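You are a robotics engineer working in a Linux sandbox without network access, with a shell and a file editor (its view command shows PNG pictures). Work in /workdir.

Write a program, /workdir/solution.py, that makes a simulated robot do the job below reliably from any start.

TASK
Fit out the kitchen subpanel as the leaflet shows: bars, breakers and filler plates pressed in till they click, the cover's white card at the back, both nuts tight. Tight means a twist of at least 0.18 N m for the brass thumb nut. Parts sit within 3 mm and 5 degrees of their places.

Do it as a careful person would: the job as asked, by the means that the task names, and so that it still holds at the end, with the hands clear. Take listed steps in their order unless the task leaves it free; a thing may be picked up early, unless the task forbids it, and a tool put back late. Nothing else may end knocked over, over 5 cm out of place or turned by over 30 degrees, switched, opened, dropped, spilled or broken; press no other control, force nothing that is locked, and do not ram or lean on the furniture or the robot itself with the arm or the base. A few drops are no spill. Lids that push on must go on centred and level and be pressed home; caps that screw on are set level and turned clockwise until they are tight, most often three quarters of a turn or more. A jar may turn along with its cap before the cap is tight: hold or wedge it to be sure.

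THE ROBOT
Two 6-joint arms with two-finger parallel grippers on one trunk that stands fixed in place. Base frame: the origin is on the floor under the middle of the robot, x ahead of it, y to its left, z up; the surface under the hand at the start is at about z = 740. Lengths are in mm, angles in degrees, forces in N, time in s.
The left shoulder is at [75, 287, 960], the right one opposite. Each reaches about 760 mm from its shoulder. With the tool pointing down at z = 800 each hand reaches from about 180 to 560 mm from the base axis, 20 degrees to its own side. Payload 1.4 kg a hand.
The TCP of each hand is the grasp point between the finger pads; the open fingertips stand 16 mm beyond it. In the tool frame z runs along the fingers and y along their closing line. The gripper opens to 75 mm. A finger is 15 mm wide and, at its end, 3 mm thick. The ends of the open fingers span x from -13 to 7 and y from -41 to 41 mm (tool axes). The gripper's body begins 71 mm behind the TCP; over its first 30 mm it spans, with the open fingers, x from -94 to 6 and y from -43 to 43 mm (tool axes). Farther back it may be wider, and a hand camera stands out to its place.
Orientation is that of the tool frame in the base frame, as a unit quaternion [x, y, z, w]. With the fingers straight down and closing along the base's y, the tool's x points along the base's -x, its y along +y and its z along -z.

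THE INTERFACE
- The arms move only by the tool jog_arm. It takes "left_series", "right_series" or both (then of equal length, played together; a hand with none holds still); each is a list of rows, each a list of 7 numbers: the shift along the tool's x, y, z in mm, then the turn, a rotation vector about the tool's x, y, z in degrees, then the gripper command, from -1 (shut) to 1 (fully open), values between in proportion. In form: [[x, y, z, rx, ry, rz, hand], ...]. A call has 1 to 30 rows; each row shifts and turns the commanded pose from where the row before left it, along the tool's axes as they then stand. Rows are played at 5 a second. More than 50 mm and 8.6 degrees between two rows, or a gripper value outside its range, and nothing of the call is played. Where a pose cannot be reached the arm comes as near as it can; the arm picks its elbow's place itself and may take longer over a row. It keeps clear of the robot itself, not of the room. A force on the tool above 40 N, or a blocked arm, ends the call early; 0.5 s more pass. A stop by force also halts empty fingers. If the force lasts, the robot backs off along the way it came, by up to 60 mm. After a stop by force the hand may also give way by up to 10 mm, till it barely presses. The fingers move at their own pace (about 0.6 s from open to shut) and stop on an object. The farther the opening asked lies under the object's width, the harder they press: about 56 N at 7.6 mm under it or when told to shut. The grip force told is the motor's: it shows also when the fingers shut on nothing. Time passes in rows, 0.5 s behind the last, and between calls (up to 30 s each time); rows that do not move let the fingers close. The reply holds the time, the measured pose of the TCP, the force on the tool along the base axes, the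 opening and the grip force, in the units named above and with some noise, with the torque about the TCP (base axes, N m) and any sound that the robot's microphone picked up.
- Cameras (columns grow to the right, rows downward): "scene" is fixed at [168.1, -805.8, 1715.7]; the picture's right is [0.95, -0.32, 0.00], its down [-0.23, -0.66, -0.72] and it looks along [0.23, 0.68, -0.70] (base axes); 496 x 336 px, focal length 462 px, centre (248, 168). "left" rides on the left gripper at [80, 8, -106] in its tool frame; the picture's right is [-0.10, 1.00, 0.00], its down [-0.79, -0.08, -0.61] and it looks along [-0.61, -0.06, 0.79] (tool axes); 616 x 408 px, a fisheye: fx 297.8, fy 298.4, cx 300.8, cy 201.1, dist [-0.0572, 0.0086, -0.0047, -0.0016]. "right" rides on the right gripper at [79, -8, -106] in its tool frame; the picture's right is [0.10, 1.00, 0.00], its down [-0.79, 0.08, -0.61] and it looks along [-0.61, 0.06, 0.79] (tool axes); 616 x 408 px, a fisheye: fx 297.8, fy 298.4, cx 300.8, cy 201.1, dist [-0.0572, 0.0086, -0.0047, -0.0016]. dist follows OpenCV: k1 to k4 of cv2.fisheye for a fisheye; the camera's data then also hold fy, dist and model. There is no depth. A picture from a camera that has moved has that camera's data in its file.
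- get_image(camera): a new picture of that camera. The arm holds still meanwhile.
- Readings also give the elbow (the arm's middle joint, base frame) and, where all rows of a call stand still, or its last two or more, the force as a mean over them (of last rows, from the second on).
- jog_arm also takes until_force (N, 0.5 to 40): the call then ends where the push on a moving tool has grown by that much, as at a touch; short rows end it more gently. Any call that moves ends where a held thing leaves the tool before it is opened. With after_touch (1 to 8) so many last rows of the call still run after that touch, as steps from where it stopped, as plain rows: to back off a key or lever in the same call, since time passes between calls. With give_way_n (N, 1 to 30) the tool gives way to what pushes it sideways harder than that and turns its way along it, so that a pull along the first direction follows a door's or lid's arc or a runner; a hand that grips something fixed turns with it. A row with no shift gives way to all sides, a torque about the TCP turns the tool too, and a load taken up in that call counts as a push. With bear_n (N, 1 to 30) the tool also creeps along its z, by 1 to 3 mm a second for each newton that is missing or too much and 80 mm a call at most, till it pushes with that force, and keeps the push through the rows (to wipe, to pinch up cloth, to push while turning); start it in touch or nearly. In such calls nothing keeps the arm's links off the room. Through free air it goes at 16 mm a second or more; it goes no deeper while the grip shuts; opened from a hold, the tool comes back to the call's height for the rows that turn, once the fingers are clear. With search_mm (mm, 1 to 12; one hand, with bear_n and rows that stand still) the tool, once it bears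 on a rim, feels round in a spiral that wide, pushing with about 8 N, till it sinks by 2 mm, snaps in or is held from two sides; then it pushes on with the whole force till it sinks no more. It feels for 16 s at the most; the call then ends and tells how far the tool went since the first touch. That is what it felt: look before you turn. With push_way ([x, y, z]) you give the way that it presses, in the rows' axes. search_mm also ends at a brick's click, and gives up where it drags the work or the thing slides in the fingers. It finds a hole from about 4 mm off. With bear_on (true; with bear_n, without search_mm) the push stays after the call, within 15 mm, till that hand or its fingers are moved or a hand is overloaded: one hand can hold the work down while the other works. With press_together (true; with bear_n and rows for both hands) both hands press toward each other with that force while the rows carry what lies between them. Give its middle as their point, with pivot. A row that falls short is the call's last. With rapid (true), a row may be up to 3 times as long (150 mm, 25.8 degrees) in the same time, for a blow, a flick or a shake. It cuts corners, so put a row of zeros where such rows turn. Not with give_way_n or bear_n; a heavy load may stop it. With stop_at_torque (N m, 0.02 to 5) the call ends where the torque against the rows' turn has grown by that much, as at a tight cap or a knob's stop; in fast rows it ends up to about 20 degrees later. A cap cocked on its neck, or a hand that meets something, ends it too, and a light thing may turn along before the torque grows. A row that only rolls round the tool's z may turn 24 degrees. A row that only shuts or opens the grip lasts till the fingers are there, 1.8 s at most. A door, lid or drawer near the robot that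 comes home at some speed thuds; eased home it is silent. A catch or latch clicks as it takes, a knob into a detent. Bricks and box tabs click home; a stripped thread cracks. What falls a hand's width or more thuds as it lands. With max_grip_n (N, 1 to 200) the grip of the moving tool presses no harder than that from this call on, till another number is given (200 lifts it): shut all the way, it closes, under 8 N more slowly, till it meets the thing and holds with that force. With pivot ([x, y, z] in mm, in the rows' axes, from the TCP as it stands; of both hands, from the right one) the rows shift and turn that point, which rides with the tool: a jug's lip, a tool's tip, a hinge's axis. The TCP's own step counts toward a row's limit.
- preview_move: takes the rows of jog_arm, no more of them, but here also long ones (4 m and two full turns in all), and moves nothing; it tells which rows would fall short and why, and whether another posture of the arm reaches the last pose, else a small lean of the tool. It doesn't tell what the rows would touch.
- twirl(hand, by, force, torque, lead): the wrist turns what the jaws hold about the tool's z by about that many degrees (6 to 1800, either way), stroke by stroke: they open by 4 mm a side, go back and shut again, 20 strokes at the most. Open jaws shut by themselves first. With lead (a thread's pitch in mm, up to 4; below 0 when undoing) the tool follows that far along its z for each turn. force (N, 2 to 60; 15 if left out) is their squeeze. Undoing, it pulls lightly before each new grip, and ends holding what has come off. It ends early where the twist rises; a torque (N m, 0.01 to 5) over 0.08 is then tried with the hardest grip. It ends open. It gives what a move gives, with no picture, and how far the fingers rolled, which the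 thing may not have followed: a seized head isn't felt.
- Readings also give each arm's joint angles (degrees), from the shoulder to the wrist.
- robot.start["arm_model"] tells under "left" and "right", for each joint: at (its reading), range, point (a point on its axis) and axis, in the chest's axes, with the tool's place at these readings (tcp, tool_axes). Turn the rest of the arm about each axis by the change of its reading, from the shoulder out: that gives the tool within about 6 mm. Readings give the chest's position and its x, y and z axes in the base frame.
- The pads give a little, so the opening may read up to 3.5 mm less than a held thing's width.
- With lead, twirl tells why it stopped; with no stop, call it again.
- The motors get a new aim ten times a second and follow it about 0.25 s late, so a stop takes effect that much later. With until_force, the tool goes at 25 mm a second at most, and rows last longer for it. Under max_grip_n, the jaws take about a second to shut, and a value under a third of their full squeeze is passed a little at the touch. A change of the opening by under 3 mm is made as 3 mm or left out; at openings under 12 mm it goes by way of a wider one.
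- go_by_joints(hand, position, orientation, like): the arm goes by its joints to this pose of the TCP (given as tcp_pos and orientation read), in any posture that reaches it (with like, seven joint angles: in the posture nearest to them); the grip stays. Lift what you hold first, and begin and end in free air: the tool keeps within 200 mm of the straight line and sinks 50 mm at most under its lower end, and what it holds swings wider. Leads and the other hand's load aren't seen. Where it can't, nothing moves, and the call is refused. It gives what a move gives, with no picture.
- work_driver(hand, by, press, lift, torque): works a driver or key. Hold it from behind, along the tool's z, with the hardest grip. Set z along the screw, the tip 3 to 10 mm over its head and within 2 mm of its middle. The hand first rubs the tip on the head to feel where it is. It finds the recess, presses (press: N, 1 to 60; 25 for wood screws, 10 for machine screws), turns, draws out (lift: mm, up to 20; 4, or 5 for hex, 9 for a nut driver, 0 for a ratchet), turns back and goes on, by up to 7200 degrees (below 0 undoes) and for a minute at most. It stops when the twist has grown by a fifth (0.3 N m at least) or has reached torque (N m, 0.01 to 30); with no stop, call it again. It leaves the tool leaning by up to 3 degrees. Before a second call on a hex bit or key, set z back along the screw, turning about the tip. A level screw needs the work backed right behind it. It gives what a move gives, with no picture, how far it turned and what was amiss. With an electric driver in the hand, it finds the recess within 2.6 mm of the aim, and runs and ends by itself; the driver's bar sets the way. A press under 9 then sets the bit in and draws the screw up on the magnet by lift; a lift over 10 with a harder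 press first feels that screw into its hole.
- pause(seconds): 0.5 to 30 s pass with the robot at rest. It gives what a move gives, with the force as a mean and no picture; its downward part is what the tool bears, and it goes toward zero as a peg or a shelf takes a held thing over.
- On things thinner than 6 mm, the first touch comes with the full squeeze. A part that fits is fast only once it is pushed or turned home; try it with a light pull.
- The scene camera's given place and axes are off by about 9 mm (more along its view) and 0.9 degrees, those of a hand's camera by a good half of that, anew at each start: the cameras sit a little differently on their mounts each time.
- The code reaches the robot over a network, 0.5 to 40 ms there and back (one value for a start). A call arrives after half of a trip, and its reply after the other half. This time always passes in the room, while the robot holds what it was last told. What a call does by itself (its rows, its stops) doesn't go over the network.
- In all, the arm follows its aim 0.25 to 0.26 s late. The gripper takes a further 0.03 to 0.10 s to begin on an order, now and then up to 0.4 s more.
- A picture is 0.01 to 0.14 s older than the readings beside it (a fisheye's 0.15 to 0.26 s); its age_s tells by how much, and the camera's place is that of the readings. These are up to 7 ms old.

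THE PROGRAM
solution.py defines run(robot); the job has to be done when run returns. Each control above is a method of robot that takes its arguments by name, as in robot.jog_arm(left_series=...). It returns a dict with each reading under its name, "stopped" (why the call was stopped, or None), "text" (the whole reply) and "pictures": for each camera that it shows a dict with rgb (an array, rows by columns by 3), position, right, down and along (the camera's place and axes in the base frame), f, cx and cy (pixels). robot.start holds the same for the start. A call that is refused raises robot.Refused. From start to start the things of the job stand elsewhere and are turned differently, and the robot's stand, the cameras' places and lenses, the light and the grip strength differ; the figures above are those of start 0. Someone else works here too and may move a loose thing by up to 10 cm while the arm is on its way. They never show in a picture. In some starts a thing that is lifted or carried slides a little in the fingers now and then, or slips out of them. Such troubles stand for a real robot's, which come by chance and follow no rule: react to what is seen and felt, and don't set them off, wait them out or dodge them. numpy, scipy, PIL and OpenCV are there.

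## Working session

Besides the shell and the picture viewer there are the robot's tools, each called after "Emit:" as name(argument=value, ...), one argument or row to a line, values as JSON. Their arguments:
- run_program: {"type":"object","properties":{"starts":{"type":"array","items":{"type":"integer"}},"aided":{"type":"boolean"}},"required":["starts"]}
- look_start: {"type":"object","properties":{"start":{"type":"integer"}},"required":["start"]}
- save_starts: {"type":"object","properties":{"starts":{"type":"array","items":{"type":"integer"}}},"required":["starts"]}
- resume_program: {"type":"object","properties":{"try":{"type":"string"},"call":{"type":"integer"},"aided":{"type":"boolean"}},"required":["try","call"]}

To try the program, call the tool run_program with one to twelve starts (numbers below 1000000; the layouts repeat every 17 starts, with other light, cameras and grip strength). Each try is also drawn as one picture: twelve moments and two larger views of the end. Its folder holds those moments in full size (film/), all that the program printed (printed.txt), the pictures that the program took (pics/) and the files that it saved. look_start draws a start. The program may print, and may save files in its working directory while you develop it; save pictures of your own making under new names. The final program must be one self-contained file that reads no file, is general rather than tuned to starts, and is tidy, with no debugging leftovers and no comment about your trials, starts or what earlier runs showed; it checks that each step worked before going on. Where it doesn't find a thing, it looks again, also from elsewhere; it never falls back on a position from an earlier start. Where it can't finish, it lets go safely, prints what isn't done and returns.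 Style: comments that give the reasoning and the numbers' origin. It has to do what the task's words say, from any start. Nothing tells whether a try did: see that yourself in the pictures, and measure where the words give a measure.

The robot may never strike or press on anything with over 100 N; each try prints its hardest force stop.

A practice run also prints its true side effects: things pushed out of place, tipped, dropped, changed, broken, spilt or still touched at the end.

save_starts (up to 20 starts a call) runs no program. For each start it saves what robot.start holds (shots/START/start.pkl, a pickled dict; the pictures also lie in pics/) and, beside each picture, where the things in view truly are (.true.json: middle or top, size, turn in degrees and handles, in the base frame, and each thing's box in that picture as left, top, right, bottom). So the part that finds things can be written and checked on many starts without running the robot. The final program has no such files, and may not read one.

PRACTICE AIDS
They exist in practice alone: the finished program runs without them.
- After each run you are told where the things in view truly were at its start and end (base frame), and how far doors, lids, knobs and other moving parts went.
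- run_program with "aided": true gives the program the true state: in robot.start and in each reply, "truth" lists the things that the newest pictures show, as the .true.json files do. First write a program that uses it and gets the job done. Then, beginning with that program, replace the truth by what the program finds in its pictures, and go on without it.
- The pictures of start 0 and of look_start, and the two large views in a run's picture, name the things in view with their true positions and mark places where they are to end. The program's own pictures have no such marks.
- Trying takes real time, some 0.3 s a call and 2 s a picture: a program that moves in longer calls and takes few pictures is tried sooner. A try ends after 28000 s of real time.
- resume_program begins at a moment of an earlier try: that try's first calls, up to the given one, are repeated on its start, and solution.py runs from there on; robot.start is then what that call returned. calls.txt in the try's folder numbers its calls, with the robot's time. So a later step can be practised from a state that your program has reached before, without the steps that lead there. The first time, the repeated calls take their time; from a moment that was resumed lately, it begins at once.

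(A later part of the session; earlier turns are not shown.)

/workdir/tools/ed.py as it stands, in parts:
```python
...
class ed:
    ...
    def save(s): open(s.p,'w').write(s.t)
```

```bash
cd /workdir; sed -n 600,720p runs/036_start1704/calls.txt | cut -c1-260; ls runs/036_start1704/pics | grep png | awk -F_ '$1>=670 && $1<=790' | tr '\n' ' '
```

```text
600 1057.5 s jog_arm
601 1057.5 s get_image
602 1059.3 s jog_arm
603 1059.3 s get_image
604 1060.8 s jog_arm
605 1062.1 s jog_arm
606 1062.1 s get_image
607 1063.6 s jog_arm
608 1063.6 s get_image
609 1066.2 s jog_arm
610 1066.2 s get_image
611 1067.5 s jog_arm
612 1071.3 s jog_arm
613 1072.2 s jog_arm
614 1073.5 s jog_arm
615 1074.8 s jog_arm
616 1074.8 s get_image
617 1079.2 s jog_arm
618 1079.2 s get_image
619 1081.0 s jog_arm
620 1081.0 s get_image
621 1082.2 s jog_arm
622 1082.2 s get_image
623 1083.5 s jog_arm
624 1084.6 s jog_arm
625 1085.7 s jog_arm
626 1086.8 s jog_arm
627 1088.6 s jog_arm
628 1090.7 s jog_arm
629 1090.7 s get_image
630 1092.6 s jog_arm
631 1096.6 s jog_arm
632 1096.6 s get_image
633 1098.2 s jog_arm
634 1098.2 s get_image
635 1100.7 s jog_arm
636 1100.7 s get_image
637 1102.8 s jog_arm
638 1102.8 s get_image
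639 1104.3 s jog_arm
640 1104.3 s get_image
641 1107.2 s jog_arm
642 1107.2 s get_image
643 1108.6 s jog_arm
644 1112.3 s jog_arm
645 1113.2 s jog_arm
646 1114.5 s jog_arm
647 1115.8 s jog_arm
648 1115.8 s get_image
649 1120.0 s jog_arm
650 1123.3 s jog_arm
651 1123.3 s get_image
652 1124.9 s jog_arm
653 1124.9 s get_image
654 1126.6 s jog_arm
655 1127.7 s jog_arm
656 1129.5 s jog_arm
657 1132.1 s jog_arm
658 1132.1 s get_image
659 1135.7 s jog_arm
660 1135.7 s get_image
661 1138.1 s jog_arm
662 1138.1 s get_image
663 1140.3 s jog_arm
664 1142.4 s jog_arm
665 1143.6 s jog_arm
666 1144.5 s jog_arm
667 1145.6 s jog_arm
668 1147.3 s jog_arm
669 1147.3 s get_image
670 1151.8 s jog_arm
671 1156.2 s jog_arm
672 1156.2 s get_image
673 1158.0 s jog_arm
674 1158.0 s get_image
675 1159.7 s jog_arm
676 1160.8 s jog_arm
677 1162.5 s jog_arm
678 1164.7 s jog_arm
679 1164.7 s get_image
680 1168.4 s jog_arm
681 1168.4 s get_image
682 1170.2 s jog_arm
683 1170.2 s get_image
684 1171.7 s jog_arm
685 1173.0 s jog_arm
686 1173.0 s get_image
687 1174.5 s jog_arm
688 1174.5 s get_image
689 1176.0 s jog_arm
690 1176.0 s get_image
691 1177.5 s jog_arm
692 1177.5 s get_image
693 1179.8 s jog_arm
694 1179.8 s get_image
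695 1181.1 s jog_arm
696 1184.8 s jog_arm
697 1185.8 s jog_arm
698 1187.1 s jog_arm
699 1188.4 s jog_arm
700 1188.4 s get_image
701 1193.7 s jog_arm
702 1193.7 s get_image
703 1197.1 s jog_arm
704 1197.1 s get_image
705 1200.4 s jog_arm
706 1200.4 s get_image
707 1203.5 s jog_arm
708 1203.5 s get_image
709 1212.0 s jog_arm
710 1212.0 s get_image
711 1215.9 s jog_arm
712 1215.9 s get_image
713 1219.6 s jog_arm
714 1219.6 s get_image
715 1221.8 s jog_arm
716 1221.8 s get_image
717 1225.5 s jog_arm
718 1225.5 s get_image
719 1231.9 s jog_arm
720 1231.9 s get_image
675_left.png 678_left.png 680_left.png 682_left.png 684_left.png 686_left.png 688_left.png 694_left.png 698_right.png 700_right.png 705_right.png 707_right.png 709_right.png 716_right.png 719_left.png 721_left.png 726_left.png 728_left.png 730_left.png 733_left.png 735_left.png 737_left.png 739_left.png 742_left.png 748_left.png 750_left.png 752_left.png 754_left.png 756_left.png 758_left.png 760_left.png 762_left.png 764_left.png 766_left.png 768_left.png 770_left.png 773_right.png 776_right.png 778_right.png 780_right.png 782_right.png 784_right.png 786_right.png 788_right.png 790_right.png 
```

```bash
cd /workdir; ls runs/036_start1704/pics | grep png | sort -n | tr '\n' ' '; echo; ls runs/036_start1704/film; tail -5 runs/036_start1704/calls.txt; grep -n "doesn't go home" solution.py
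```

```text
000_left.png 000_right.png 000_scene.png 003_left.png 006_left.png 008_left.png 011_left.png 013_left.png 016_left.png 018_left.png 022_right.png 025_right.png 028_right.png 030_right.png 033_right.png 035_right.png 038_right.png 042_left.png 044_left.png 047_left.png 049_left.png 052_left.png 054_left.png 057_left.png 060_right.png 063_right.png 065_right.png 068_right.png 070_right.png 072_right.png 075_right.png 079_left.png 081_left.png 084_left.png 086_left.png 088_left.png 091_left.png 093_left.png 096_right.png 099_right.png 101_right.png 103_right.png 106_right.png 108_right.png 110_right.png 113_right.png 115_right.png 117_right.png 119_right.png 121_right.png 125_left.png 127_left.png 129_left.png 132_left.png 134_left.png 136_left.png 138_left.png 141_right.png 144_right.png 146_right.png 148_right.png 150_right.png 152_right.png 155_right.png 158_left.png 161_left.png 163_left.png 165_left.png 167_left.png 169_left.png 172_left.png 175_right.png 177_right.png 179_right.png 181_right.png 184_right.png 186_right.png 188_right.png 190_right.png 192_right.png 195_right.png 197_right.png 199_right.png 201_right.png 208_right.png 211_right.png 213_right.png 215_right.png 217_right.png 219_right.png 221_right.png 230_right.png 232_right.png 235_right.png 237_right.png 240_left.png 242_left.png 244_left.png 250_left.png 253_left.png 255_left.png 257_left.png 259_left.png 261_left.png 263_left.png 270_left.png 274_right.png 276_right.png 278_right.png 285_right.png 287_right.png 289_right.png 299_right.png 301_right.png 303_right.png 305_right.png 307_right.png 309_right.png 311_right.png 317_right.png 320_right.png 322_right.png 330_right.png 332_right.png 334_right.png 337_right.png 339_right.png 342_left.png 344_left.png 350_left.png 352_left.png 355_left.png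 362_left.png 364_left.png 366_left.png 372_left.png 374_left.png 376_left.png 386_left.png 388_left.png 390_left.png 395_left.png 397_left.png 399_left.png 401_left.png 403_left.png 405_left.png 407_left.png 414_left.png 417_right.png 419_right.png 421_right.png 427_right.png 429_right.png 431_right.png 438_right.png 441_right.png 443_right.png 445_right.png 452_right.png 455_right.png 457_right.png 459_right.png 466_right.png 470_left.png 472_left.png 479_left.png 481_left.png 483_left.png 485_left.png 487_left.png 489_left.png 491_left.png 497_left.png 499_left.png 501_left.png 508_left.png 510_left.png 512_left.png 519_left.png 521_left.png 523_left.png 528_left.png 530_left.png 532_left.png 535_left.png 537_left.png 539_left.png 546_left.png 549_right.png 551_right.png 556_right.png 558_right.png 560_right.png 567_right.png 570_left.png 573_left.png 578_left.png 580_left.png 582_left.png 585_left.png 587_left.png 589_left.png 591_left.png 593_left.png 599_left.png 602_right.png 604_right.png 609_right.png 612_right.png 614_right.png 616_right.png 618_right.png 626_right.png 628_right.png 630_right.png 632_right.png 635_left.png 637_left.png 639_left.png 644_left.png 646_left.png 648_left.png 652_left.png 654_left.png 656_left.png 662_left.png 664_left.png 666_left.png 668_left.png 675_left.png 678_left.png 680_left.png 682_left.png 684_left.png 686_left.png 688_left.png 694_left.png 698_right.png 700_right.png 705_right.png 707_right.png 709_right.png 716_right.png 719_left.png 721_left.png 726_left.png 728_left.png 730_left.png 733_left.png 735_left.png 737_left.png 739_left.png 742_left.png 748_left.png 750_left.png 752_left.png 754_left.png 756_left.png 758_left.png 760_left.png 762_left.png 764_left.png 766_left.png 768_left.png 770_left.png 773_right.png 776_right.png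 778_right.png 780_right.png 782_right.png 784_right.png 786_right.png 788_right.png 790_right.png 792_right.png 794_right.png 799_right.png 801_right.png 803_right.png 810_right.png 812_right.png 814_right.png 816_right.png 820_left.png 822_left.png 824_left.png 830_left.png 832_left.png 834_left.png 837_left.png 839_left.png 841_left.png 843_left.png 847_left.png 849_left.png 851_left.png 855_left.png 857_left.png 859_left.png 861_left.png 865_left.png 867_left.png 869_left.png 873_left.png 875_left.png 877_left.png 881_left.png 883_left.png 885_left.png 888_left.png 893_left.png 895_left.png 903_left.png 905_left.png 907_left.png 914_left.png 916_left.png 918_left.png 921_left.png 923_left.png 925_left.png 927_left.png 931_left.png 933_left.png 935_left.png 937_left.png 939_left.png 941_left.png 944_left.png 946_left.png 950_left.png 952_left.png 954_left.png 957_left.png 959_left.png 963_left.png 965_left.png 967_left.png 969_left.png 971_left.png 973_left.png 976_left.png 978_left.png 982_left.png 984_left.png 988_left.png 990_left.png 992_left.png 997_left.png 999_left.png 1006_left.png 1008_left.png 1010_left.png 1015_left.png 1017_left.png 1019_left.png 1022_left.png 1024_left.png 1026_left.png 1031_left.png 1033_left.png 1035_left.png 1037_left.png 1041_left.png 1043_left.png 1047_left.png 1049_left.png 1051_left.png 1055_left.png 1057_left.png 1059_left.png 1063_left.png 1065_left.png 1067_left.png 1072_left.png 1074_left.png 1081_left.png 1083_left.png 1085_left.png 1090_left.png 1092_left.png 1094_left.png 1097_left.png 1099_left.png 1101_left.png 1106_left.png 1108_left.png 1112_left.png 1114_left.png 1118_left.png 1120_left.png 1122_left.png 1124_left.png 1128_left.png 1130_left.png 1132_left.png 1136_left.png 1138_left.png 1140_left.png 1151_left.png 1153_left.png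 1155_left.png 1157_left.png 1159_left.png 1164_left.png 1166_left.png 1168_left.png 1171_left.png 1173_left.png 1175_left.png 1177_left.png 1180_left.png 1184_left.png 1186_left.png 1190_left.png 1192_left.png 1194_left.png 1198_left.png 1200_left.png 1204_left.png 1206_left.png 1208_left.png 1212_left.png 1214_left.png 1216_left.png 1221_left.png 1223_left.png 1231_left.png 1233_left.png 1235_left.png 1240_left.png 1242_left.png 1244_left.png 1247_left.png 1249_left.png 1251_left.png 1253_left.png 1255_left.png 1259_left.png 1261_left.png 1266_left.png 1268_left.png 1272_left.png 1274_left.png 1276_left.png 1278_left.png 1280_left.png 1283_left.png 1285_left.png 1289_left.png 1291_left.png 1293_left.png 1295_left.png 1299_left.png 1301_left.png 1303_left.png 1308_left.png 1310_left.png 1319_left.png 1321_left.png 1323_left.png 1328_left.png 1330_left.png 1332_left.png 1335_left.png 1337_left.png 1339_left.png 1341_left.png 1345_left.png 1347_left.png 1349_left.png 1353_left.png 1355_left.png 1357_left.png 1360_left.png 1364_left.png 1366_left.png 1368_left.png 1370_left.png 1372_left.png 1374_left.png 1377_left.png 1379_left.png 1383_left.png 1385_left.png 1389_left.png 1391_left.png 1393_left.png 1395_left.png 1400_left.png 1402_left.png 1409_left.png 1411_left.png 1413_left.png 1418_left.png 1420_left.png 1422_left.png 1425_left.png 1427_left.png 1429_left.png 1433_left.png 1435_left.png 1439_left.png 1441_left.png 1443_left.png 1447_left.png 1449_left.png 1451_left.png 1453_left.png 1456_left.png 1459_left.png 1461_left.png 1463_left.png 1467_left.png 1469_left.png 1471_left.png 1475_left.png 1477_left.png 1479_left.png 1481_left.png 1486_left.png 1488_left.png 1496_left.png 1498_left.png 1500_left.png 1505_left.png 1507_left.png 1509_left.png 1512_left.png 1514_left.png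 1516_left.png 1520_left.png 1522_left.png 1526_left.png 1528_left.png 1530_left.png 1532_left.png 1534_left.png 1538_left.png 1540_left.png 1542_left.png 1544_left.png 1546_left.png 1549_left.png 1551_left.png 1555_left.png 1557_left.png 1559_left.png 1562_left.png 1566_left.png 1568_left.png 1570_left.png 1575_left.png 1577_left.png 1584_left.png 1586_left.png 1588_left.png 1590_left.png 1595_left.png 1597_left.png 1599_left.png 1602_left.png 1604_left.png 1606_left.png 1610_left.png 1612_left.png 1616_left.png 1618_left.png 1620_left.png 1622_left.png 1624_left.png 1626_left.png 1630_left.png 1632_left.png 1634_left.png 1636_left.png 1638_left.png 1641_left.png 1643_left.png 1647_left.png 1649_left.png 1651_left.png 1653_left.png 1655_left.png 1659_left.png 1661_left.png 1663_left.png 1675_left.png 1677_left.png 1679_left.png 1681_left.png 1683_left.png 1688_left.png 1690_left.png 1692_left.png 1695_left.png 1697_left.png 1699_left.png 1701_left.png 1705_left.png 1707_left.png 1711_left.png 1713_left.png 1715_left.png 1717_left.png 1721_left.png 1723_left.png 1725_left.png 1728_left.png 1730_left.png 1732_left.png 1734_left.png 1736_left.png 1738_left.png 1742_left.png 1744_left.png 1748_left.png 1750_left.png 1752_left.png 1757_left.png 1759_left.png 1768_left.png 1770_left.png 1772_left.png 1778_left.png 1780_left.png 1782_left.png 1784_left.png 1786_left.png 1788_left.png 1792_left.png 1794_left.png 1798_left.png 1800_left.png 1802_left.png 1806_left.png 1808_left.png 1810_left.png 1812_left.png 1814_left.png 1816_left.png 1820_left.png 1822_left.png 1824_left.png 1828_left.png 1830_left.png 1832_left.png 1834_left.png 1839_left.png 1841_left.png 1849_left.png 1851_left.png 1853_left.png 1859_left.png 1861_left.png 1863_left.png 1866_left.png 1868_left.png 1870_left.png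 1874_left.png 1876_left.png 1881_left.png 1883_left.png 1885_left.png 1887_left.png 1891_left.png 1893_left.png 1895_left.png 1897_left.png 1899_left.png 1901_left.png 1904_left.png 1906_left.png 1910_left.png 1912_left.png 1914_left.png 1918_left.png 1920_left.png 1922_left.png 1924_left.png 1929_left.png 1931_left.png 1940_left.png 1942_left.png 1944_left.png 1949_left.png 1951_left.png 1953_left.png 1956_left.png 1958_left.png 1960_left.png 1963_left.png 1965_left.png 1967_left.png 1971_left.png 1973_left.png 1975_left.png 1977_left.png 1980_left.png 1982_left.png 1984_left.png 1988_left.png 1990_left.png 1992_left.png 1994_left.png 1996_left.png 2000_left.png 2002_left.png 2004_left.png 2006_left.png 2010_left.png 2012_left.png 2016_left.png 2018_left.png 2020_left.png 2022_left.png 2025_left.png 2027_left.png 2031_left.png 2033_left.png 2038_left.png 2040_left.png 2047_left.png 2049_left.png 2051_left.png 2057_left.png 2059_left.png 2061_left.png 2064_left.png 2066_left.png 2068_left.png 2072_left.png 2074_left.png 2078_left.png 2080_left.png 2082_left.png 2086_left.png 2088_left.png 2090_left.png 2092_left.png 2094_left.png 2096_left.png 2100_left.png 2102_left.png 2104_left.png 2108_left.png 2110_left.png 2112_left.png 2114_left.png 2116_left.png 2119_left.png 2121_left.png 2123_left.png 2128_left.png 2130_left.png 2139_left.png 2141_left.png 2143_left.png 2148_left.png 2150_left.png 2152_left.png 2155_left.png 2157_left.png 2159_left.png 2163_left.png 2165_left.png 2167_left.png 2171_left.png 2173_left.png 2175_left.png 2177_left.png 2179_left.png 2183_left.png 2185_left.png 2187_left.png 2189_left.png 2191_left.png 2194_left.png 2196_left.png 2198_left.png 2202_left.png 2204_left.png 2206_left.png 2208_left.png 2212_left.png 2214_left.png 2216_left.png 2221_left.png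 2223_left.png 2231_left.png 2233_left.png 2235_left.png 2240_left.png 2242_left.png 2244_left.png 2247_left.png 2249_left.png 2251_left.png 2255_left.png 2257_left.png 2259_left.png 2263_left.png 2265_left.png 2270_left.png 2272_left.png 2274_left.png 2276_left.png 2278_left.png 2280_left.png 2283_left.png 2285_left.png 2287_left.png 2291_left.png 2293_left.png 2297_left.png 2299_left.png 2301_left.png 2306_left.png 2308_left.png 2316_left.png 2318_left.png 2320_left.png 2325_left.png 2327_left.png 2329_left.png 2332_left.png 2334_left.png 2336_left.png 2340_left.png 2342_left.png 2344_left.png 2346_left.png 2350_left.png 2352_left.png 2354_left.png 2356_left.png 2358_left.png 2362_left.png 2364_left.png 2366_left.png 2368_left.png 2370_left.png 2373_left.png 2375_left.png 2379_left.png 2381_left.png 2383_left.png 2385_left.png 2389_left.png 2391_left.png 2393_left.png 
00_0s.png
01_56s.png
02_174s.png
03_322s.png
04_503s.png
05_770s.png
06_1061s.png
07_1379s.png
08_1697s.png
09_2088s.png
10_2568s.png
11_3000s.png
2334 2992.2 s jog_arm
2335 2993.2 s jog_arm
2336 2994.1 s jog_arm
2337 2995.8 s jog_arm
2338 3000.4 s jog_arm
2425:                raise Setback("it doesn't go home")
```

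View /workdir/runs/036_start1704/film.png

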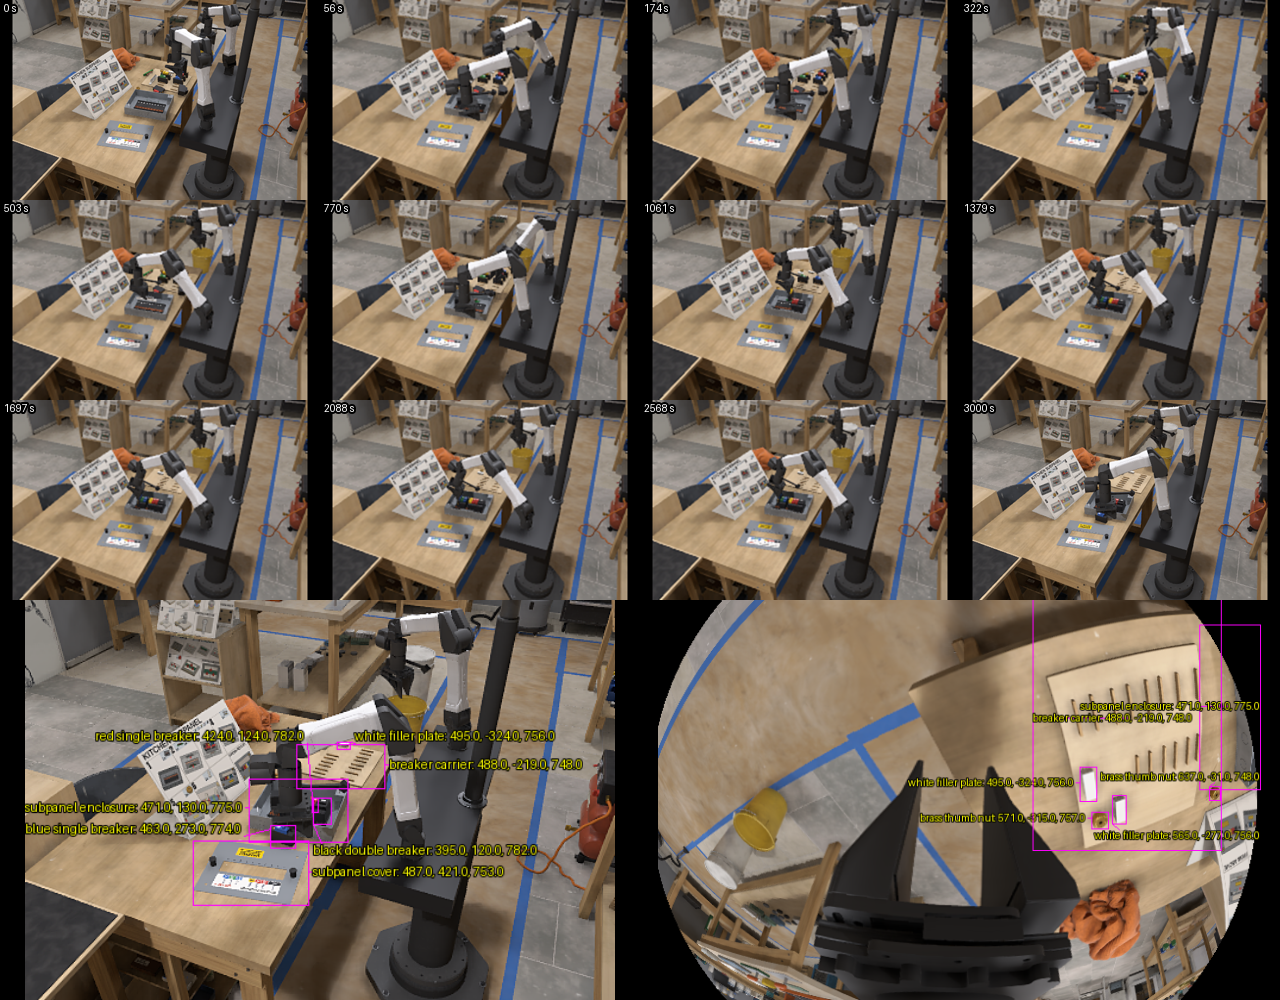

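```bash
cd /workdir; python3 - <<'E'
from PIL import Image, ImageDraw
import glob,os
d='runs/036_start1704/pics/'
names=['820_left','824_left','830_left','834_left','839_left','843_left','847_left','851_left','857_left','861_left','867_left','873_left']
W,H=616,408
im=Image.new('RGB',(W*3,H*4))
for i,n in enumerate(names):
    p=Image.open(d+n+'.png').convert('RGB'); ImageDraw.Draw(p).text((5,5),n,fill=(255,255,0)); im.paste(p,((i%3)*W,(i//3)*H))
im.save('/tmp/f1704a.png')
E
sed -n 2290,2470p solution.py
```

```text
        One that hangs on its lead-in is first rocked gently, since a firm push would drive it down with a jolt."""
        for force, rock, lowest, highest in ((10, 2.5, 2.5, 6), (24, 0, -np.inf, 6), (30, 2.5, -np.inf, 3)):
            if not arm.clicked and lowest < self.offset(arm.held, place)[1] - seat.rests < highest:
                arm.press(force, rock)
                self.belief.loosen(self.panel, self.panel.sliding(force / 30))
        # The fingers may have come to rest on what is around it. A filler in its hole can safely be let go,
        # and so can a breaker between two others. That one is pressed beside its handle.
        highest, spot = (11, (0, -8, BREAKER_TOP)) if between_two else (seat.rests + 2, (0, -4, FILLER_TOP))
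        if (between_two or seat.name == "filler") and not arm.clicked and self.offset(arm.held, place)[1] < highest + 2:
            self.check(arm, self.panel)
            if np.less(self.offset(arm.held, place), (2.5, highest)).all():
                self.let_go(arm, self.enclosure)
                self.thumb(arm, place @ shift(*spot))

    def thumb(self, arm, spot):
        """Press on a spot of the panel with the shut fingertips. Out of the grip, a part is free to lie down flat."""
        tips = np.array(list(itertools.product(FINGER[0, 1:3], (-2.7, 2.7), [FINGER_TIP]))) @ arm.pose[:3, :3].T
        lowest = np.average(tips, 0, np.exp(tips[:, Z].min() - tips[:, Z]))
        hand = make_pose(arm.pose[:3, :3], -lowest)

        def tool(height):
            return shift(*carry(self.enclosure.pose @ spot, (0, 0, height))) @ hand

        arm.line(tool(30))
        arm.set_opening(0)
        for force in (24, 32):
            if not arm.clicked:
                arm.line(tool(24))
                for height in (16, 12):  # the breakers' handles stand 10 mm higher
                    self.check(arm, self.panel)
                    arm.line(tool(height))
                arm.follow([tool(-6)], 5)
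                arm.ease()
                arm.press(force, 0)

    def leave_seated(self, arm, thing, seat, place):
        """Let go and look. A click vouches for a part; any other counts as loose again unless it is seen to sit."""
        if arm.held:
            self.let_go(arm, self.enclosure)
        place = place @ shift(z=0 if seat.clicks else seat.rests)
        thing.put(place, self.enclosure, spread(0.4, np.degrees(0.5 / thing.shape.radius)))
        arm.line(shift(z=30) @ arm.pose)
        self.rise(arm)
        fit = self.look(arm)[thing]
        if not arm.clicked if seat.clicks else fit.size > 20 and fit.match < 0.35:
            self.unseat(thing)
        return True

    def unseat(self, thing):
        thing.hand_over(None, thing.sliding(3))
        self.lost.add(thing)

    def reseat_nuts(self):
        """A nut that is found upright on a stud may have taken the thread, so it must not be pulled."""
        for nut, seat in itertools.product(self.named("nut"), leaflet_steps(1)[3]):
            if nut.parent is None and nut not in self.lost and nut.pose[Z, Z] > 0.9 and not self.occupant(seat):
                aside, height = self.offset(nut, seat.pose)
                if aside < 6 and height < seat.rests + 3:
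                    nut.put(seat.pose @ shift(z=np.clip(height, 0, seat.rests)), self.enclosure, spread(1, 2))

    def longest_stroke(self, nut):
        """The arm, and the tool's poses round a nut (in the enclosure's frame), that turn it the farthest clockwise."""
        terrain, yaws, table = Terrain(self.known(nut)), np.arange(360, 0, -STROKE_STEP), grasps("nut")
        closed = np.full(len(yaws), NUT_WIDTH)
        # It keeps 4 degrees from the joints' limits if that leaves a stroke of 100 degrees; else any stroke has to do.
        for room, shortest in ((4, 14), (2.5, 4)):
            options = []
            for grasp in table.pose[(table.family == 0) & (table.pose[:, Z, Z] < -0.6)]:
                tools = shift(*nut.local[:2, 3], COVER_TOP) @ turn(Z, yaws) @ grasp
                free = terrain.crowding(self.enclosure.pose @ tools, closed, closed + GAPE, 3) < np.inf
                for arm in self.arms.values():
                    fine = free & (strain(arm, self.enclosure.pose @ tools, NUT_RESTS, room) < np.inf)
                    runs = np.cumprod([np.roll(fine, -k) for k in range(len(yaws) - 1)], 0).sum(0)
                    if runs.max() >= shortest:  # an upright hand and a deep grip count too
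                        merit = runs.max() - 10 * grasp[Z, Z] - grasp[Z, 3] / 3
                        options.append((merit, arm, np.roll(tools, -runs.argmax(), 0)[:min(runs.max(), 28)]))
            if options:
                return max(options, key=lambda option: option[0])[1:]
        raise Setback("a stud is out of reach")

    def tighten(self, nut):
        """Turn it by strokes till it is down on the cover and the twist is 0.3 N m; tells whether that came about."""
        arm, stroke = self.longest_stroke(nut)

        def tools(lift=0):
            return list(self.enclosure.pose @ shift(z=lift + max(nut.local[Z, 3] - COVER_TOP, 0)) @ stroke)

        self.rise(arm)
        arm.set_opening(NUT_WIDTH + GAPE, wait=False)
        self.travel(arm, tools()[0])
        self.check(arm, self.panel)
        self.descend(arm, lambda height: tools(height)[0], 18, self.panel)
        stops = 0
        for _ in range(int(3600 / (STROKE_STEP * (len(stroke) - 1))) + 4):  # six turns bring it down; ten are allowed
            arm.set_opening(0)
            if abs(arm.opening + 0.5 - NUT_WIDTH) > 3:
                arm.set_opening(NUT_WIDTH + GAPE)
                return False
            stops = 0 if arm.follow(tools()[1:], may_stop=True, stop_at_torque=0.3) else stops + 1
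            arm.set_opening(NUT_WIDTH + GAPE)
            reached = np.argmin([gap(arm.pose, tool)[1] for tool in tools()])
            nut.local = shift(z=-min(STROKE_STEP * reached / 360, max(nut.local[Z, 3] - COVER_TOP, 0))) @ nut.local
            self.belief.loosen(nut, spread([0, 0, 0.3], 0))
            self.belief.loosen(self.panel, self.panel.sliding(0.5))
            self.check(arm, self.panel)
            # One stop may be a snag. Tight is what stops the next stroke too, within its first 60 degrees.
            if stops > 1 and reached <= 8 and nut.local[Z, 3] < COVER_TOP + 2:
                return True
            arm.follow(tools()[reached::-1])
            arm.home_in(tools()[0], 2, 1)
        return False

    def next_hop(self, thing, seat, failures):
        router = Router(self, thing, failures)
        hop = router.hop_to_seat(self.enclosure.pose @ seat.pose @ thing.kind.sameness, seat.clear - 14)
        if hop is None and thing.pose[Z, Z] < -0.5:
            hop = router.hop_onto_side()
        if hop is None and thing.name.endswith("bar") and thing.pose[Z, Z] < 0.5:
            hop = router.hop_upright()
        return hop

    def advance(self, thing, hop, seat, failures):
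        """Do the next half of a hop: take the part, or bring it. A grasp that fails gets dearer for the next plan."""
        arm = hop.arm
        if thing.parent is None:
            failures[arm, hop.family] += 1
            taken = self.take(thing, hop, self.things if failures["change"] < 2 else [thing])
            failures[arm, hop.family] -= 0.7 if taken else 1
            failures["change"] += not taken
            failures[arm, -1] = 0
        elif hop.final:
            places = seat.pose @ thing.kind.sameness
            place = min(places, key=lambda place: gap(self.enclosure.pose @ place, hop.target)[1])
            if not self.insert(arm, seat, place):
                failures[arm, -1] = 1
                raise Setback("it doesn't go home")
        else:
            self.set_down(arm, hop.target)

    def choose_part(self, seat, failures):
        """The part for a seat, with its next hop: the one in hand, else the nearest loose one that can be brought."""
        held = [arm.held for arm in self.arms.values() if arm.held]
        loose = [thing for thing in self.named(seat.name) if thing.parent is None and thing not in self.lost]
        for thing in held or sorted(loose, key=lambda thing: np.linalg.norm(thing.middle - self.enclosure.middle)):
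            if thing.name == seat.name and (hop := self.next_hop(thing, seat, failures)):
                return thing, hop
        failures["plan"] += 1
        for thing in held:
            self.put_back(thing.parent)
        for thing in () if held else loose:  # perhaps it was misjudged from afar
            self.lost.add(thing)
            self.find_in(thing, self.views_of(thing.middle))
        if not held and failures["plan"] == (5 if loose else 1):  # perhaps it is no part, and the real one is elsewhere
            self.mirages = [Body(thing.shape, thing.pose) for thing in loose]
            self.lost.update(loose)
            self.survey()
        raise Setback(f"no way to bring a {seat.name} to its place")

    def occupant(self, seat):
        return next((thing for thing in self.named(seat.name) if thing.parent is self.enclosure
                     and np.linalg.norm((thing.local - seat.pose)[:2, 3]) < 9), None)

    def install(self, seat, failures):
        """One step toward getting the seat its part; tells whether that is done."""
        if seat.name == "nut":
            self.reseat_nuts()
        if not self.occupant(seat):
            self.advance(*self.choose_part(seat, failures), seat, failures)
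        thing = self.occupant(seat)
        if thing and seat.name == "nut" and not self.tighten(thing):
            failures["twist"] += 1
            if failures["twist"] % 2 == 0:  # it may be upside down on its stud, or beside it
                self.unseat(thing)
            raise Setback("the nut doesn't get tight")
        if thing is self.cover:
            thing.hand_over(None, 0)
            self.enclosure.hand_over(thing, 0)
        return thing is not None

    def within_easy_reach(self, seat):
        """Whether some grasp gets a part to the seat with a lean of 30 degrees at most and room in the joints."""
```

View /tmp/f1704a.png

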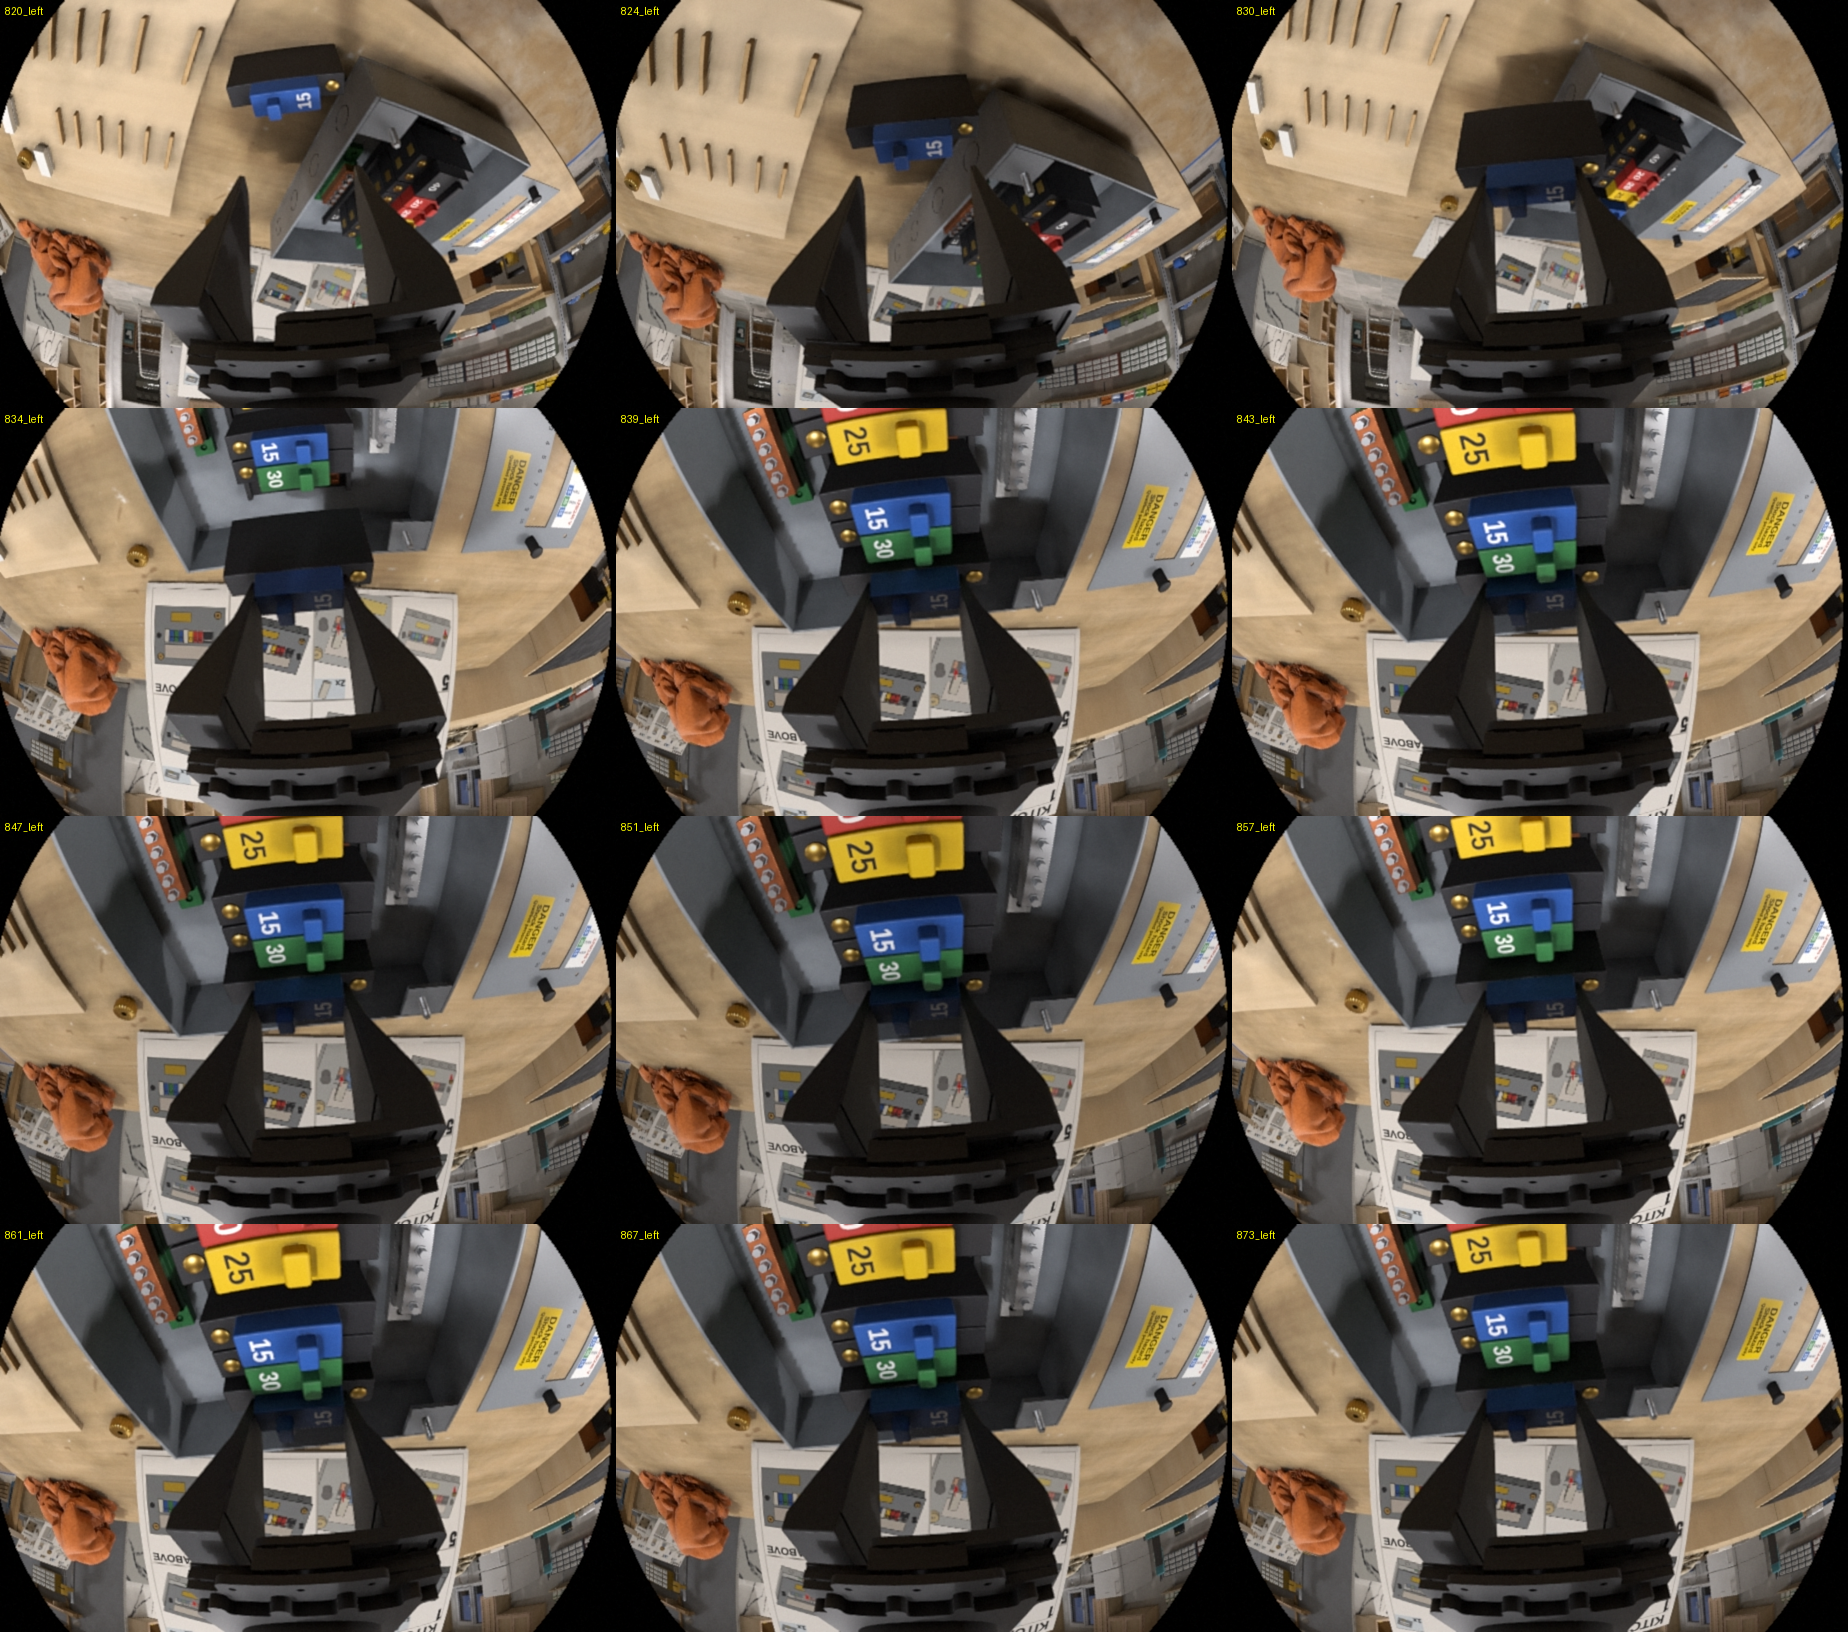

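```bash
cd /workdir; python3 - <<'E'
from PIL import Image, ImageDraw
d='runs/036_start1704/pics/'
names=['700_right','773_right','776_right','778_right','780_right','784_right','788_right','792_right','794_right','799_right','803_right','810_right','812_right','816_right','820_left']
W,H=616,408
im=Image.new('RGB',(W*3,H*5))
for i,n in enumerate(names):
    p=Image.open(d+n+'.png').convert('RGB'); ImageDraw.Draw(p).text((5,5),n,fill=(255,255,0)); im.paste(p,((i%3)*W,(i//3)*H))
im.save('/tmp/f1704b.png')
E
nproc; for d in runs/036_* runs/035_*; do echo $d $(stat -c '%y' $d/pics/000_scene.png | cut -c12-19) $(stat -c '%y' $d/calls.txt | cut -c12-19) $(tail -1 $d/calls.txt); done; ls -t | head -30; grep -n "^class \|^def \|    def " solution.py | sed -n 1,400p
```

```text
2
runs/036_start1702 00:00:00 00:00:00 778 1405.7 s jog_arm
runs/036_start1703 00:00:00 00:00:00 1003 1694.4 s jog_arm
runs/036_start1704 00:00:00 00:00:00 2338 3000.4 s jog_arm
runs/036_start1705 00:00:00 00:00:00 763 1279.3 s jog_arm
runs/036_start1706 00:00:00 00:00:00 669 1160.1 s jog_arm
runs/036_start1709 00:00:00 00:00:00 988 1621.3 s jog_arm
runs/036_start1710 00:00:00 00:00:00 729 1216.2 s jog_arm
runs/036_start1711 00:00:00 00:00:00 780 1321.9 s jog_arm
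runs/036_start1712 00:00:00 00:00:00 845 1389.1 s jog_arm
runs/036_start1714 00:00:00 00:00:00 960 1599.3 s jog_arm
runs/035_start119 00:00:00 00:00:00 921 1574.5 s jog_arm
runs/035_start120 00:00:00 00:00:00 673 1162.9 s jog_arm
runs/035_start122 00:00:00 00:00:00 1024 1760.0 s jog_arm
runs/035_start126 00:00:00 00:00:00 896 1519.9 s jog_arm
runs/035_start127 00:00:00 00:00:00 944 1546.8 s jog_arm
runs/035_start128 00:00:00 00:00:00 1031 1759.6 s jog_arm
runs/035_start132 00:00:00 00:00:00 971 1702.4 s jog_arm
runs/035_start133 00:00:00 00:00:00 939 1606.0 s jog_arm
runs/035_start134 00:00:00 00:00:00 780 1308.3 s jog_arm
runs/035_start135 00:00:00 00:00:00 910 1585.1 s jog_arm
__pycache__
v
runs
solution.py
src_bak9
src
tools
src_bak8
src_bak7
src_bak6
src_bak5
src_bak4
src_bak3
src_bak2
src_bak1
shots
pics
start0
28:def shift(x=0.0, y=0.0, z=0.0):
35:def turn(axis, degrees):
45:def make_pose(rotation, position):
51:def inverse(pose):
58:def carry(pose, points):
66:def nudge(step, about=(0.0, 0.0, 0.0)):
72:def step_of(motion, about=(0.0, 0.0, 0.0)):
77:def gap(a, b, about=(0.0, 0.0, 0.0)):
83:def between(start, end, mm, degrees):
89:def twist_map(pose, about):
95:def spread(mm, degrees):
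100:def unit(vectors):
104:def heading(vector):
123:def arm_base(side):
127:def joint_frames(base, angles):
135:def tool_pose(base, angles):
139:def joint_angles(base, tool, longest=np.inf):
153:def joint_room(angles):
158:def within_reach(base, tool):
170:def box(material, *spans):
176:def rod(material, x, y, radius, heights, sides=8):
182:class Shape:
185:    def __init__(self, solids, pitch=2.0):
218:    def distance(self, points):
223:    def cast(self, origin, rays):
237:class Body:
240:    def __init__(self, shape, pose):
244:def cast(origin, rays, bodies):
276:def enclosure_solids():
294:def cover_solids():
308:def breaker_solids(colour, poles):
320:def bar_solids(colour, metal, hole):
329:def bar_screws(hole, count):
333:def filler_solids():
337:def nut_solids():
346:def carrier_solids():
353:def leaflet_solids():
367:def finger_solids(sign):
383:def finger_poses(opening):
403:def colour_features(image):
408:def material_scores(features):
425:class View:
428:    def __init__(self, picture, arm):
445:    def pose(self):
449:    def grid(self):
454:    def fingers(self):
458:    def project(self, points):
465:    def rays(self, pixels):
472:    def cells(self, pixels):
478:class Edges:
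484:    def __init__(self, view, body, others, most=400):
516:    def scan(self, reach):
530:        def fit(materials):
539:def search_step(jacobian, trust, offsets, strength, cover):
556:def blur_peaks(strength, blur):
565:class Fit:
572:    def __init__(self, view, body, others, cover, sift=None):
599:    def refine(self, edges, strength, places, step, stiffness):
623:class Dots:
628:    def __init__(self, shape, count):
655:    def unhidden(self, cameras):
662:class Evidence:
669:    def __init__(self, view, bodies, kind):
688:    def gains(self, points, materials):
695:    def worth(self, poses, dots):
707:    def hole(self, poses, cameras):
720:def worth(evidence, poses, dots):
724:def in_work_area(points):
729:def guesses(evidence, kind, key, floors, within=in_work_area, count=2000):
755:def climb(evidence, shape, pose, cover, dots=400, trials=80, rounds=6):
769:def ranked(evidence, kind, poses, dots):
777:def unlike(kind, poses, most):
786:def nearest_views(evidence, shape, pose, most=6):
791:def resting(evidence, kind, pose):
803:def candidates(evidence, kind, poses):
826:class Belief:
829:    def __init__(self):
832:    def join(self, member, cover):
838:    def snapshot(self):
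841:    def restore(self, snapshot):
846:    def rows(self, member, matrix):
852:    def redefine(self, member, rows, noise):
858:    def loosen(self, member, noise):
861:    def doubt(self, rows):
864:    def update(self, rows, information, pull):
874:    def measure(self, rows, values, deviations):
879:class Thing:
882:    def __init__(self, belief, name, kind):
889:    def pose(self):
893:    def root(self):
897:    def middle(self):
900:    def correct(self, step):
904:    def twist_map(self, about):
907:    def twist_rows(self, about):
912:    def rows_from(self, other):
918:    def doubt_in(self, frame, cover):
923:    def sliding(self, mm):
932:    def put(self, local, parent, cover):
937:    def hand_over(self, parent, noise):
943:    def nearest_rest(self):
947:    def lay(self, rest, floor):
972:class Setback(Exception):
976:class Arm:
979:    def __init__(self, robot, side, belief):
994:    def torques(self, frames):
1001:    def true_pose(self, read):
1008:    def pose(self):
1013:    def correct(self, step):
1017:    def twist_rows(self, about):
1023:    def take_reading(self, reply):
1028:    def stand_at(self, read):
1038:    def doubt_more(self):
1041:    def recall(self, read):
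1046:    def reading_for(self, pose):
1053:    def motor_angles(self, poses, longest=np.inf):
1057:    def rough_poses(self, angles):
1061:    def drawn_in(self, pose):
1067:    def learn_bench_colour(self, features):
1078:    def picture(self):
1081:    def find_mount(self, views):
1089:        def outline(edges):
1104:    def play(self, path, start=None, may_stop=False, **options):
1132:    def wait(self, rows, **options):
1135:    def follow(self, poses, mm=25.0, **options):
1140:    def line(self, pose, mm=25.0):
1143:    def home_in(self, pose, tolerance, tries=3):
1151:    def swing_angles(self, poses, mm):
1161:    def set_opening(self, opening, squeeze=FULL_GRIP, wait=True):
1167:    def ease(self):
1171:    def press(self, force, rock):
1186:    def outline(self):
1198:class Kind:
1202:    def __init__(self, solids, keys, tips=(), sameness=(0,), trim=()):
1215:    def lean(self, poses):
1219:    def alike(self, poses, other):
1247:class World:
1250:    def __init__(self, robot):
1260:    def panel(self):
1264:    def named(self, name):
1267:    def known(self, but=None):
1271:    def found(self, but=None):
1274:    def apart_from(self, thing):
1278:    def evidence(self, thing, views):
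1281:    def fit(self, view, thing, pose, cover):
1287:    def take_in(self, view, things=None):
1308:    def take_bearings(self, view):
1330:    def glance(self, arm):
1346:    def look(self, arm, reach=280):
1371:    def follow(self, thing):
1388:    def swivelled(self, thing):
1395:    def trial(self, thing, pose, views, wide):
1407:    def choose(self, thing, options, views, wide):
1423:    def ground(self, thing):
1428:    def settle(self, thing):
1436:    def search_areas(self, kind):
1439:        def near(bodies, points, margin):
1443:        def anywhere(points):
1447:        def among_others(points):
1452:    def locate(self, thing, views, floors):
1471:    def reconsider(self, thing):
1497:    def locate_first(self, views):
1520:    def locate_carrier(self, views):
1540:def skin(shape, count=300):
1545:def finger_points(tools, openings):
1552:class Terrain:
1558:    def __init__(self, bodies):
1567:    def stamp(self, shape, pose):
1577:    def cells(self, points):
1581:    def clearance(self, points, margin):
1585:    def crowding(self, tools, widths, openings, least=1.0):
1610:def handles(name):
1646:def distances(shape, points):
1654:def pad_area(shape, tools, widths):
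1661:def grasps(name):
1685:def strain(arm, tools, rise=0, least=2.0):
1698:class Router:
1705:    def __init__(self, world, thing, failures):
1721:    def costs_at(self, place, least, rise=0):
1728:    def costs_to_fit(self, goal, rise):
1744:    def askew(self, costs, approaches, openings):
1767:    def spots(self, rest):
1792:    def rough_costs(self, spots, wanted):
1806:    def cheapest(self, start, goals, ends, stops, wanted):
1837:    def first_hop(self, goals, ends):
1860:    def hop_to_seat(self, goals, rise):
1863:    def hop_upright(self):
1878:    def hop_onto_side(self):
1890:    def hop_into_the_open(self):
1910:def posture(arm, direction, distance, roll=0, lean=0, height=0):
1916:class Handler(World):
1917:    def __init__(self, robot):
1924:    def raised(self, arm, tool):
1928:    def rise(self, arm):
1934:    def swing(self, arm, tool):
1949:    def park(self, arm):
1954:    def travel(self, arm, tool):
1962:    def tour(self, arm, scatter=0.0):
1970:    def survey(self):
1988:    def find_in(self, thing, views):
1994:    def views_of(self, point):
2011:    def nearest_arm(self, point):
2014:    def recover(self):
2027:    def check(self, arm, needed):
2037:    def descend(self, arm, tool, clear, needed=None):
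2049:    def take(self, thing, hop, heeded):
2067:        def tool(height):
2091:    def let_go(self, arm, parent=None):
2102:    def ride_down(self, arm):
2120:    def set_down(self, arm, spot):
2139:    def put_back(self, arm):
2153:    def note(self, setback):
2160:    def insist(self, action, *arguments, tries=3):
2167:    def persist(self, step, patience):
2205:def leaflet_steps(way):
2207:    def slot(number, height):
2220:class Fitter(Handler):
2221:    def offset(self, thing, place):
2227:    def over(self, arm, place, height, aside=0):
2231:    def line_up(self, arm, place, hover):
2248:    def insert(self, arm, seat, place):
2288:    def push_home(self, arm, seat, place, between_two):
2304:    def thumb(self, arm, spot):
2310:        def tool(height):
2325:    def leave_seated(self, arm, thing, seat, place):
2338:    def unseat(self, thing):
2342:    def reseat_nuts(self):
2350:    def longest_stroke(self, nut):
2370:    def tighten(self, nut):
2374:        def tools(lift=0):
2402:    def next_hop(self, thing, seat, failures):
2411:    def advance(self, thing, hop, seat, failures):
2429:    def choose_part(self, seat, failures):
2448:    def occupant(self, seat):
2452:    def install(self, seat, failures):
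2469:    def within_easy_reach(self, seat):
2476:    def plan_pull(self, arm):
2492:    def draw_near(self, seats, failures):
2520:    def shut_in(self, thing):
2528:    def fetch(self, thing, failures):
2538:    def leaves_gap(self, seat):
2545:    def fill(self, seats, later):
2558:    def work(self):
2575:def run(robot):
```

View /tmp/f1704b.png

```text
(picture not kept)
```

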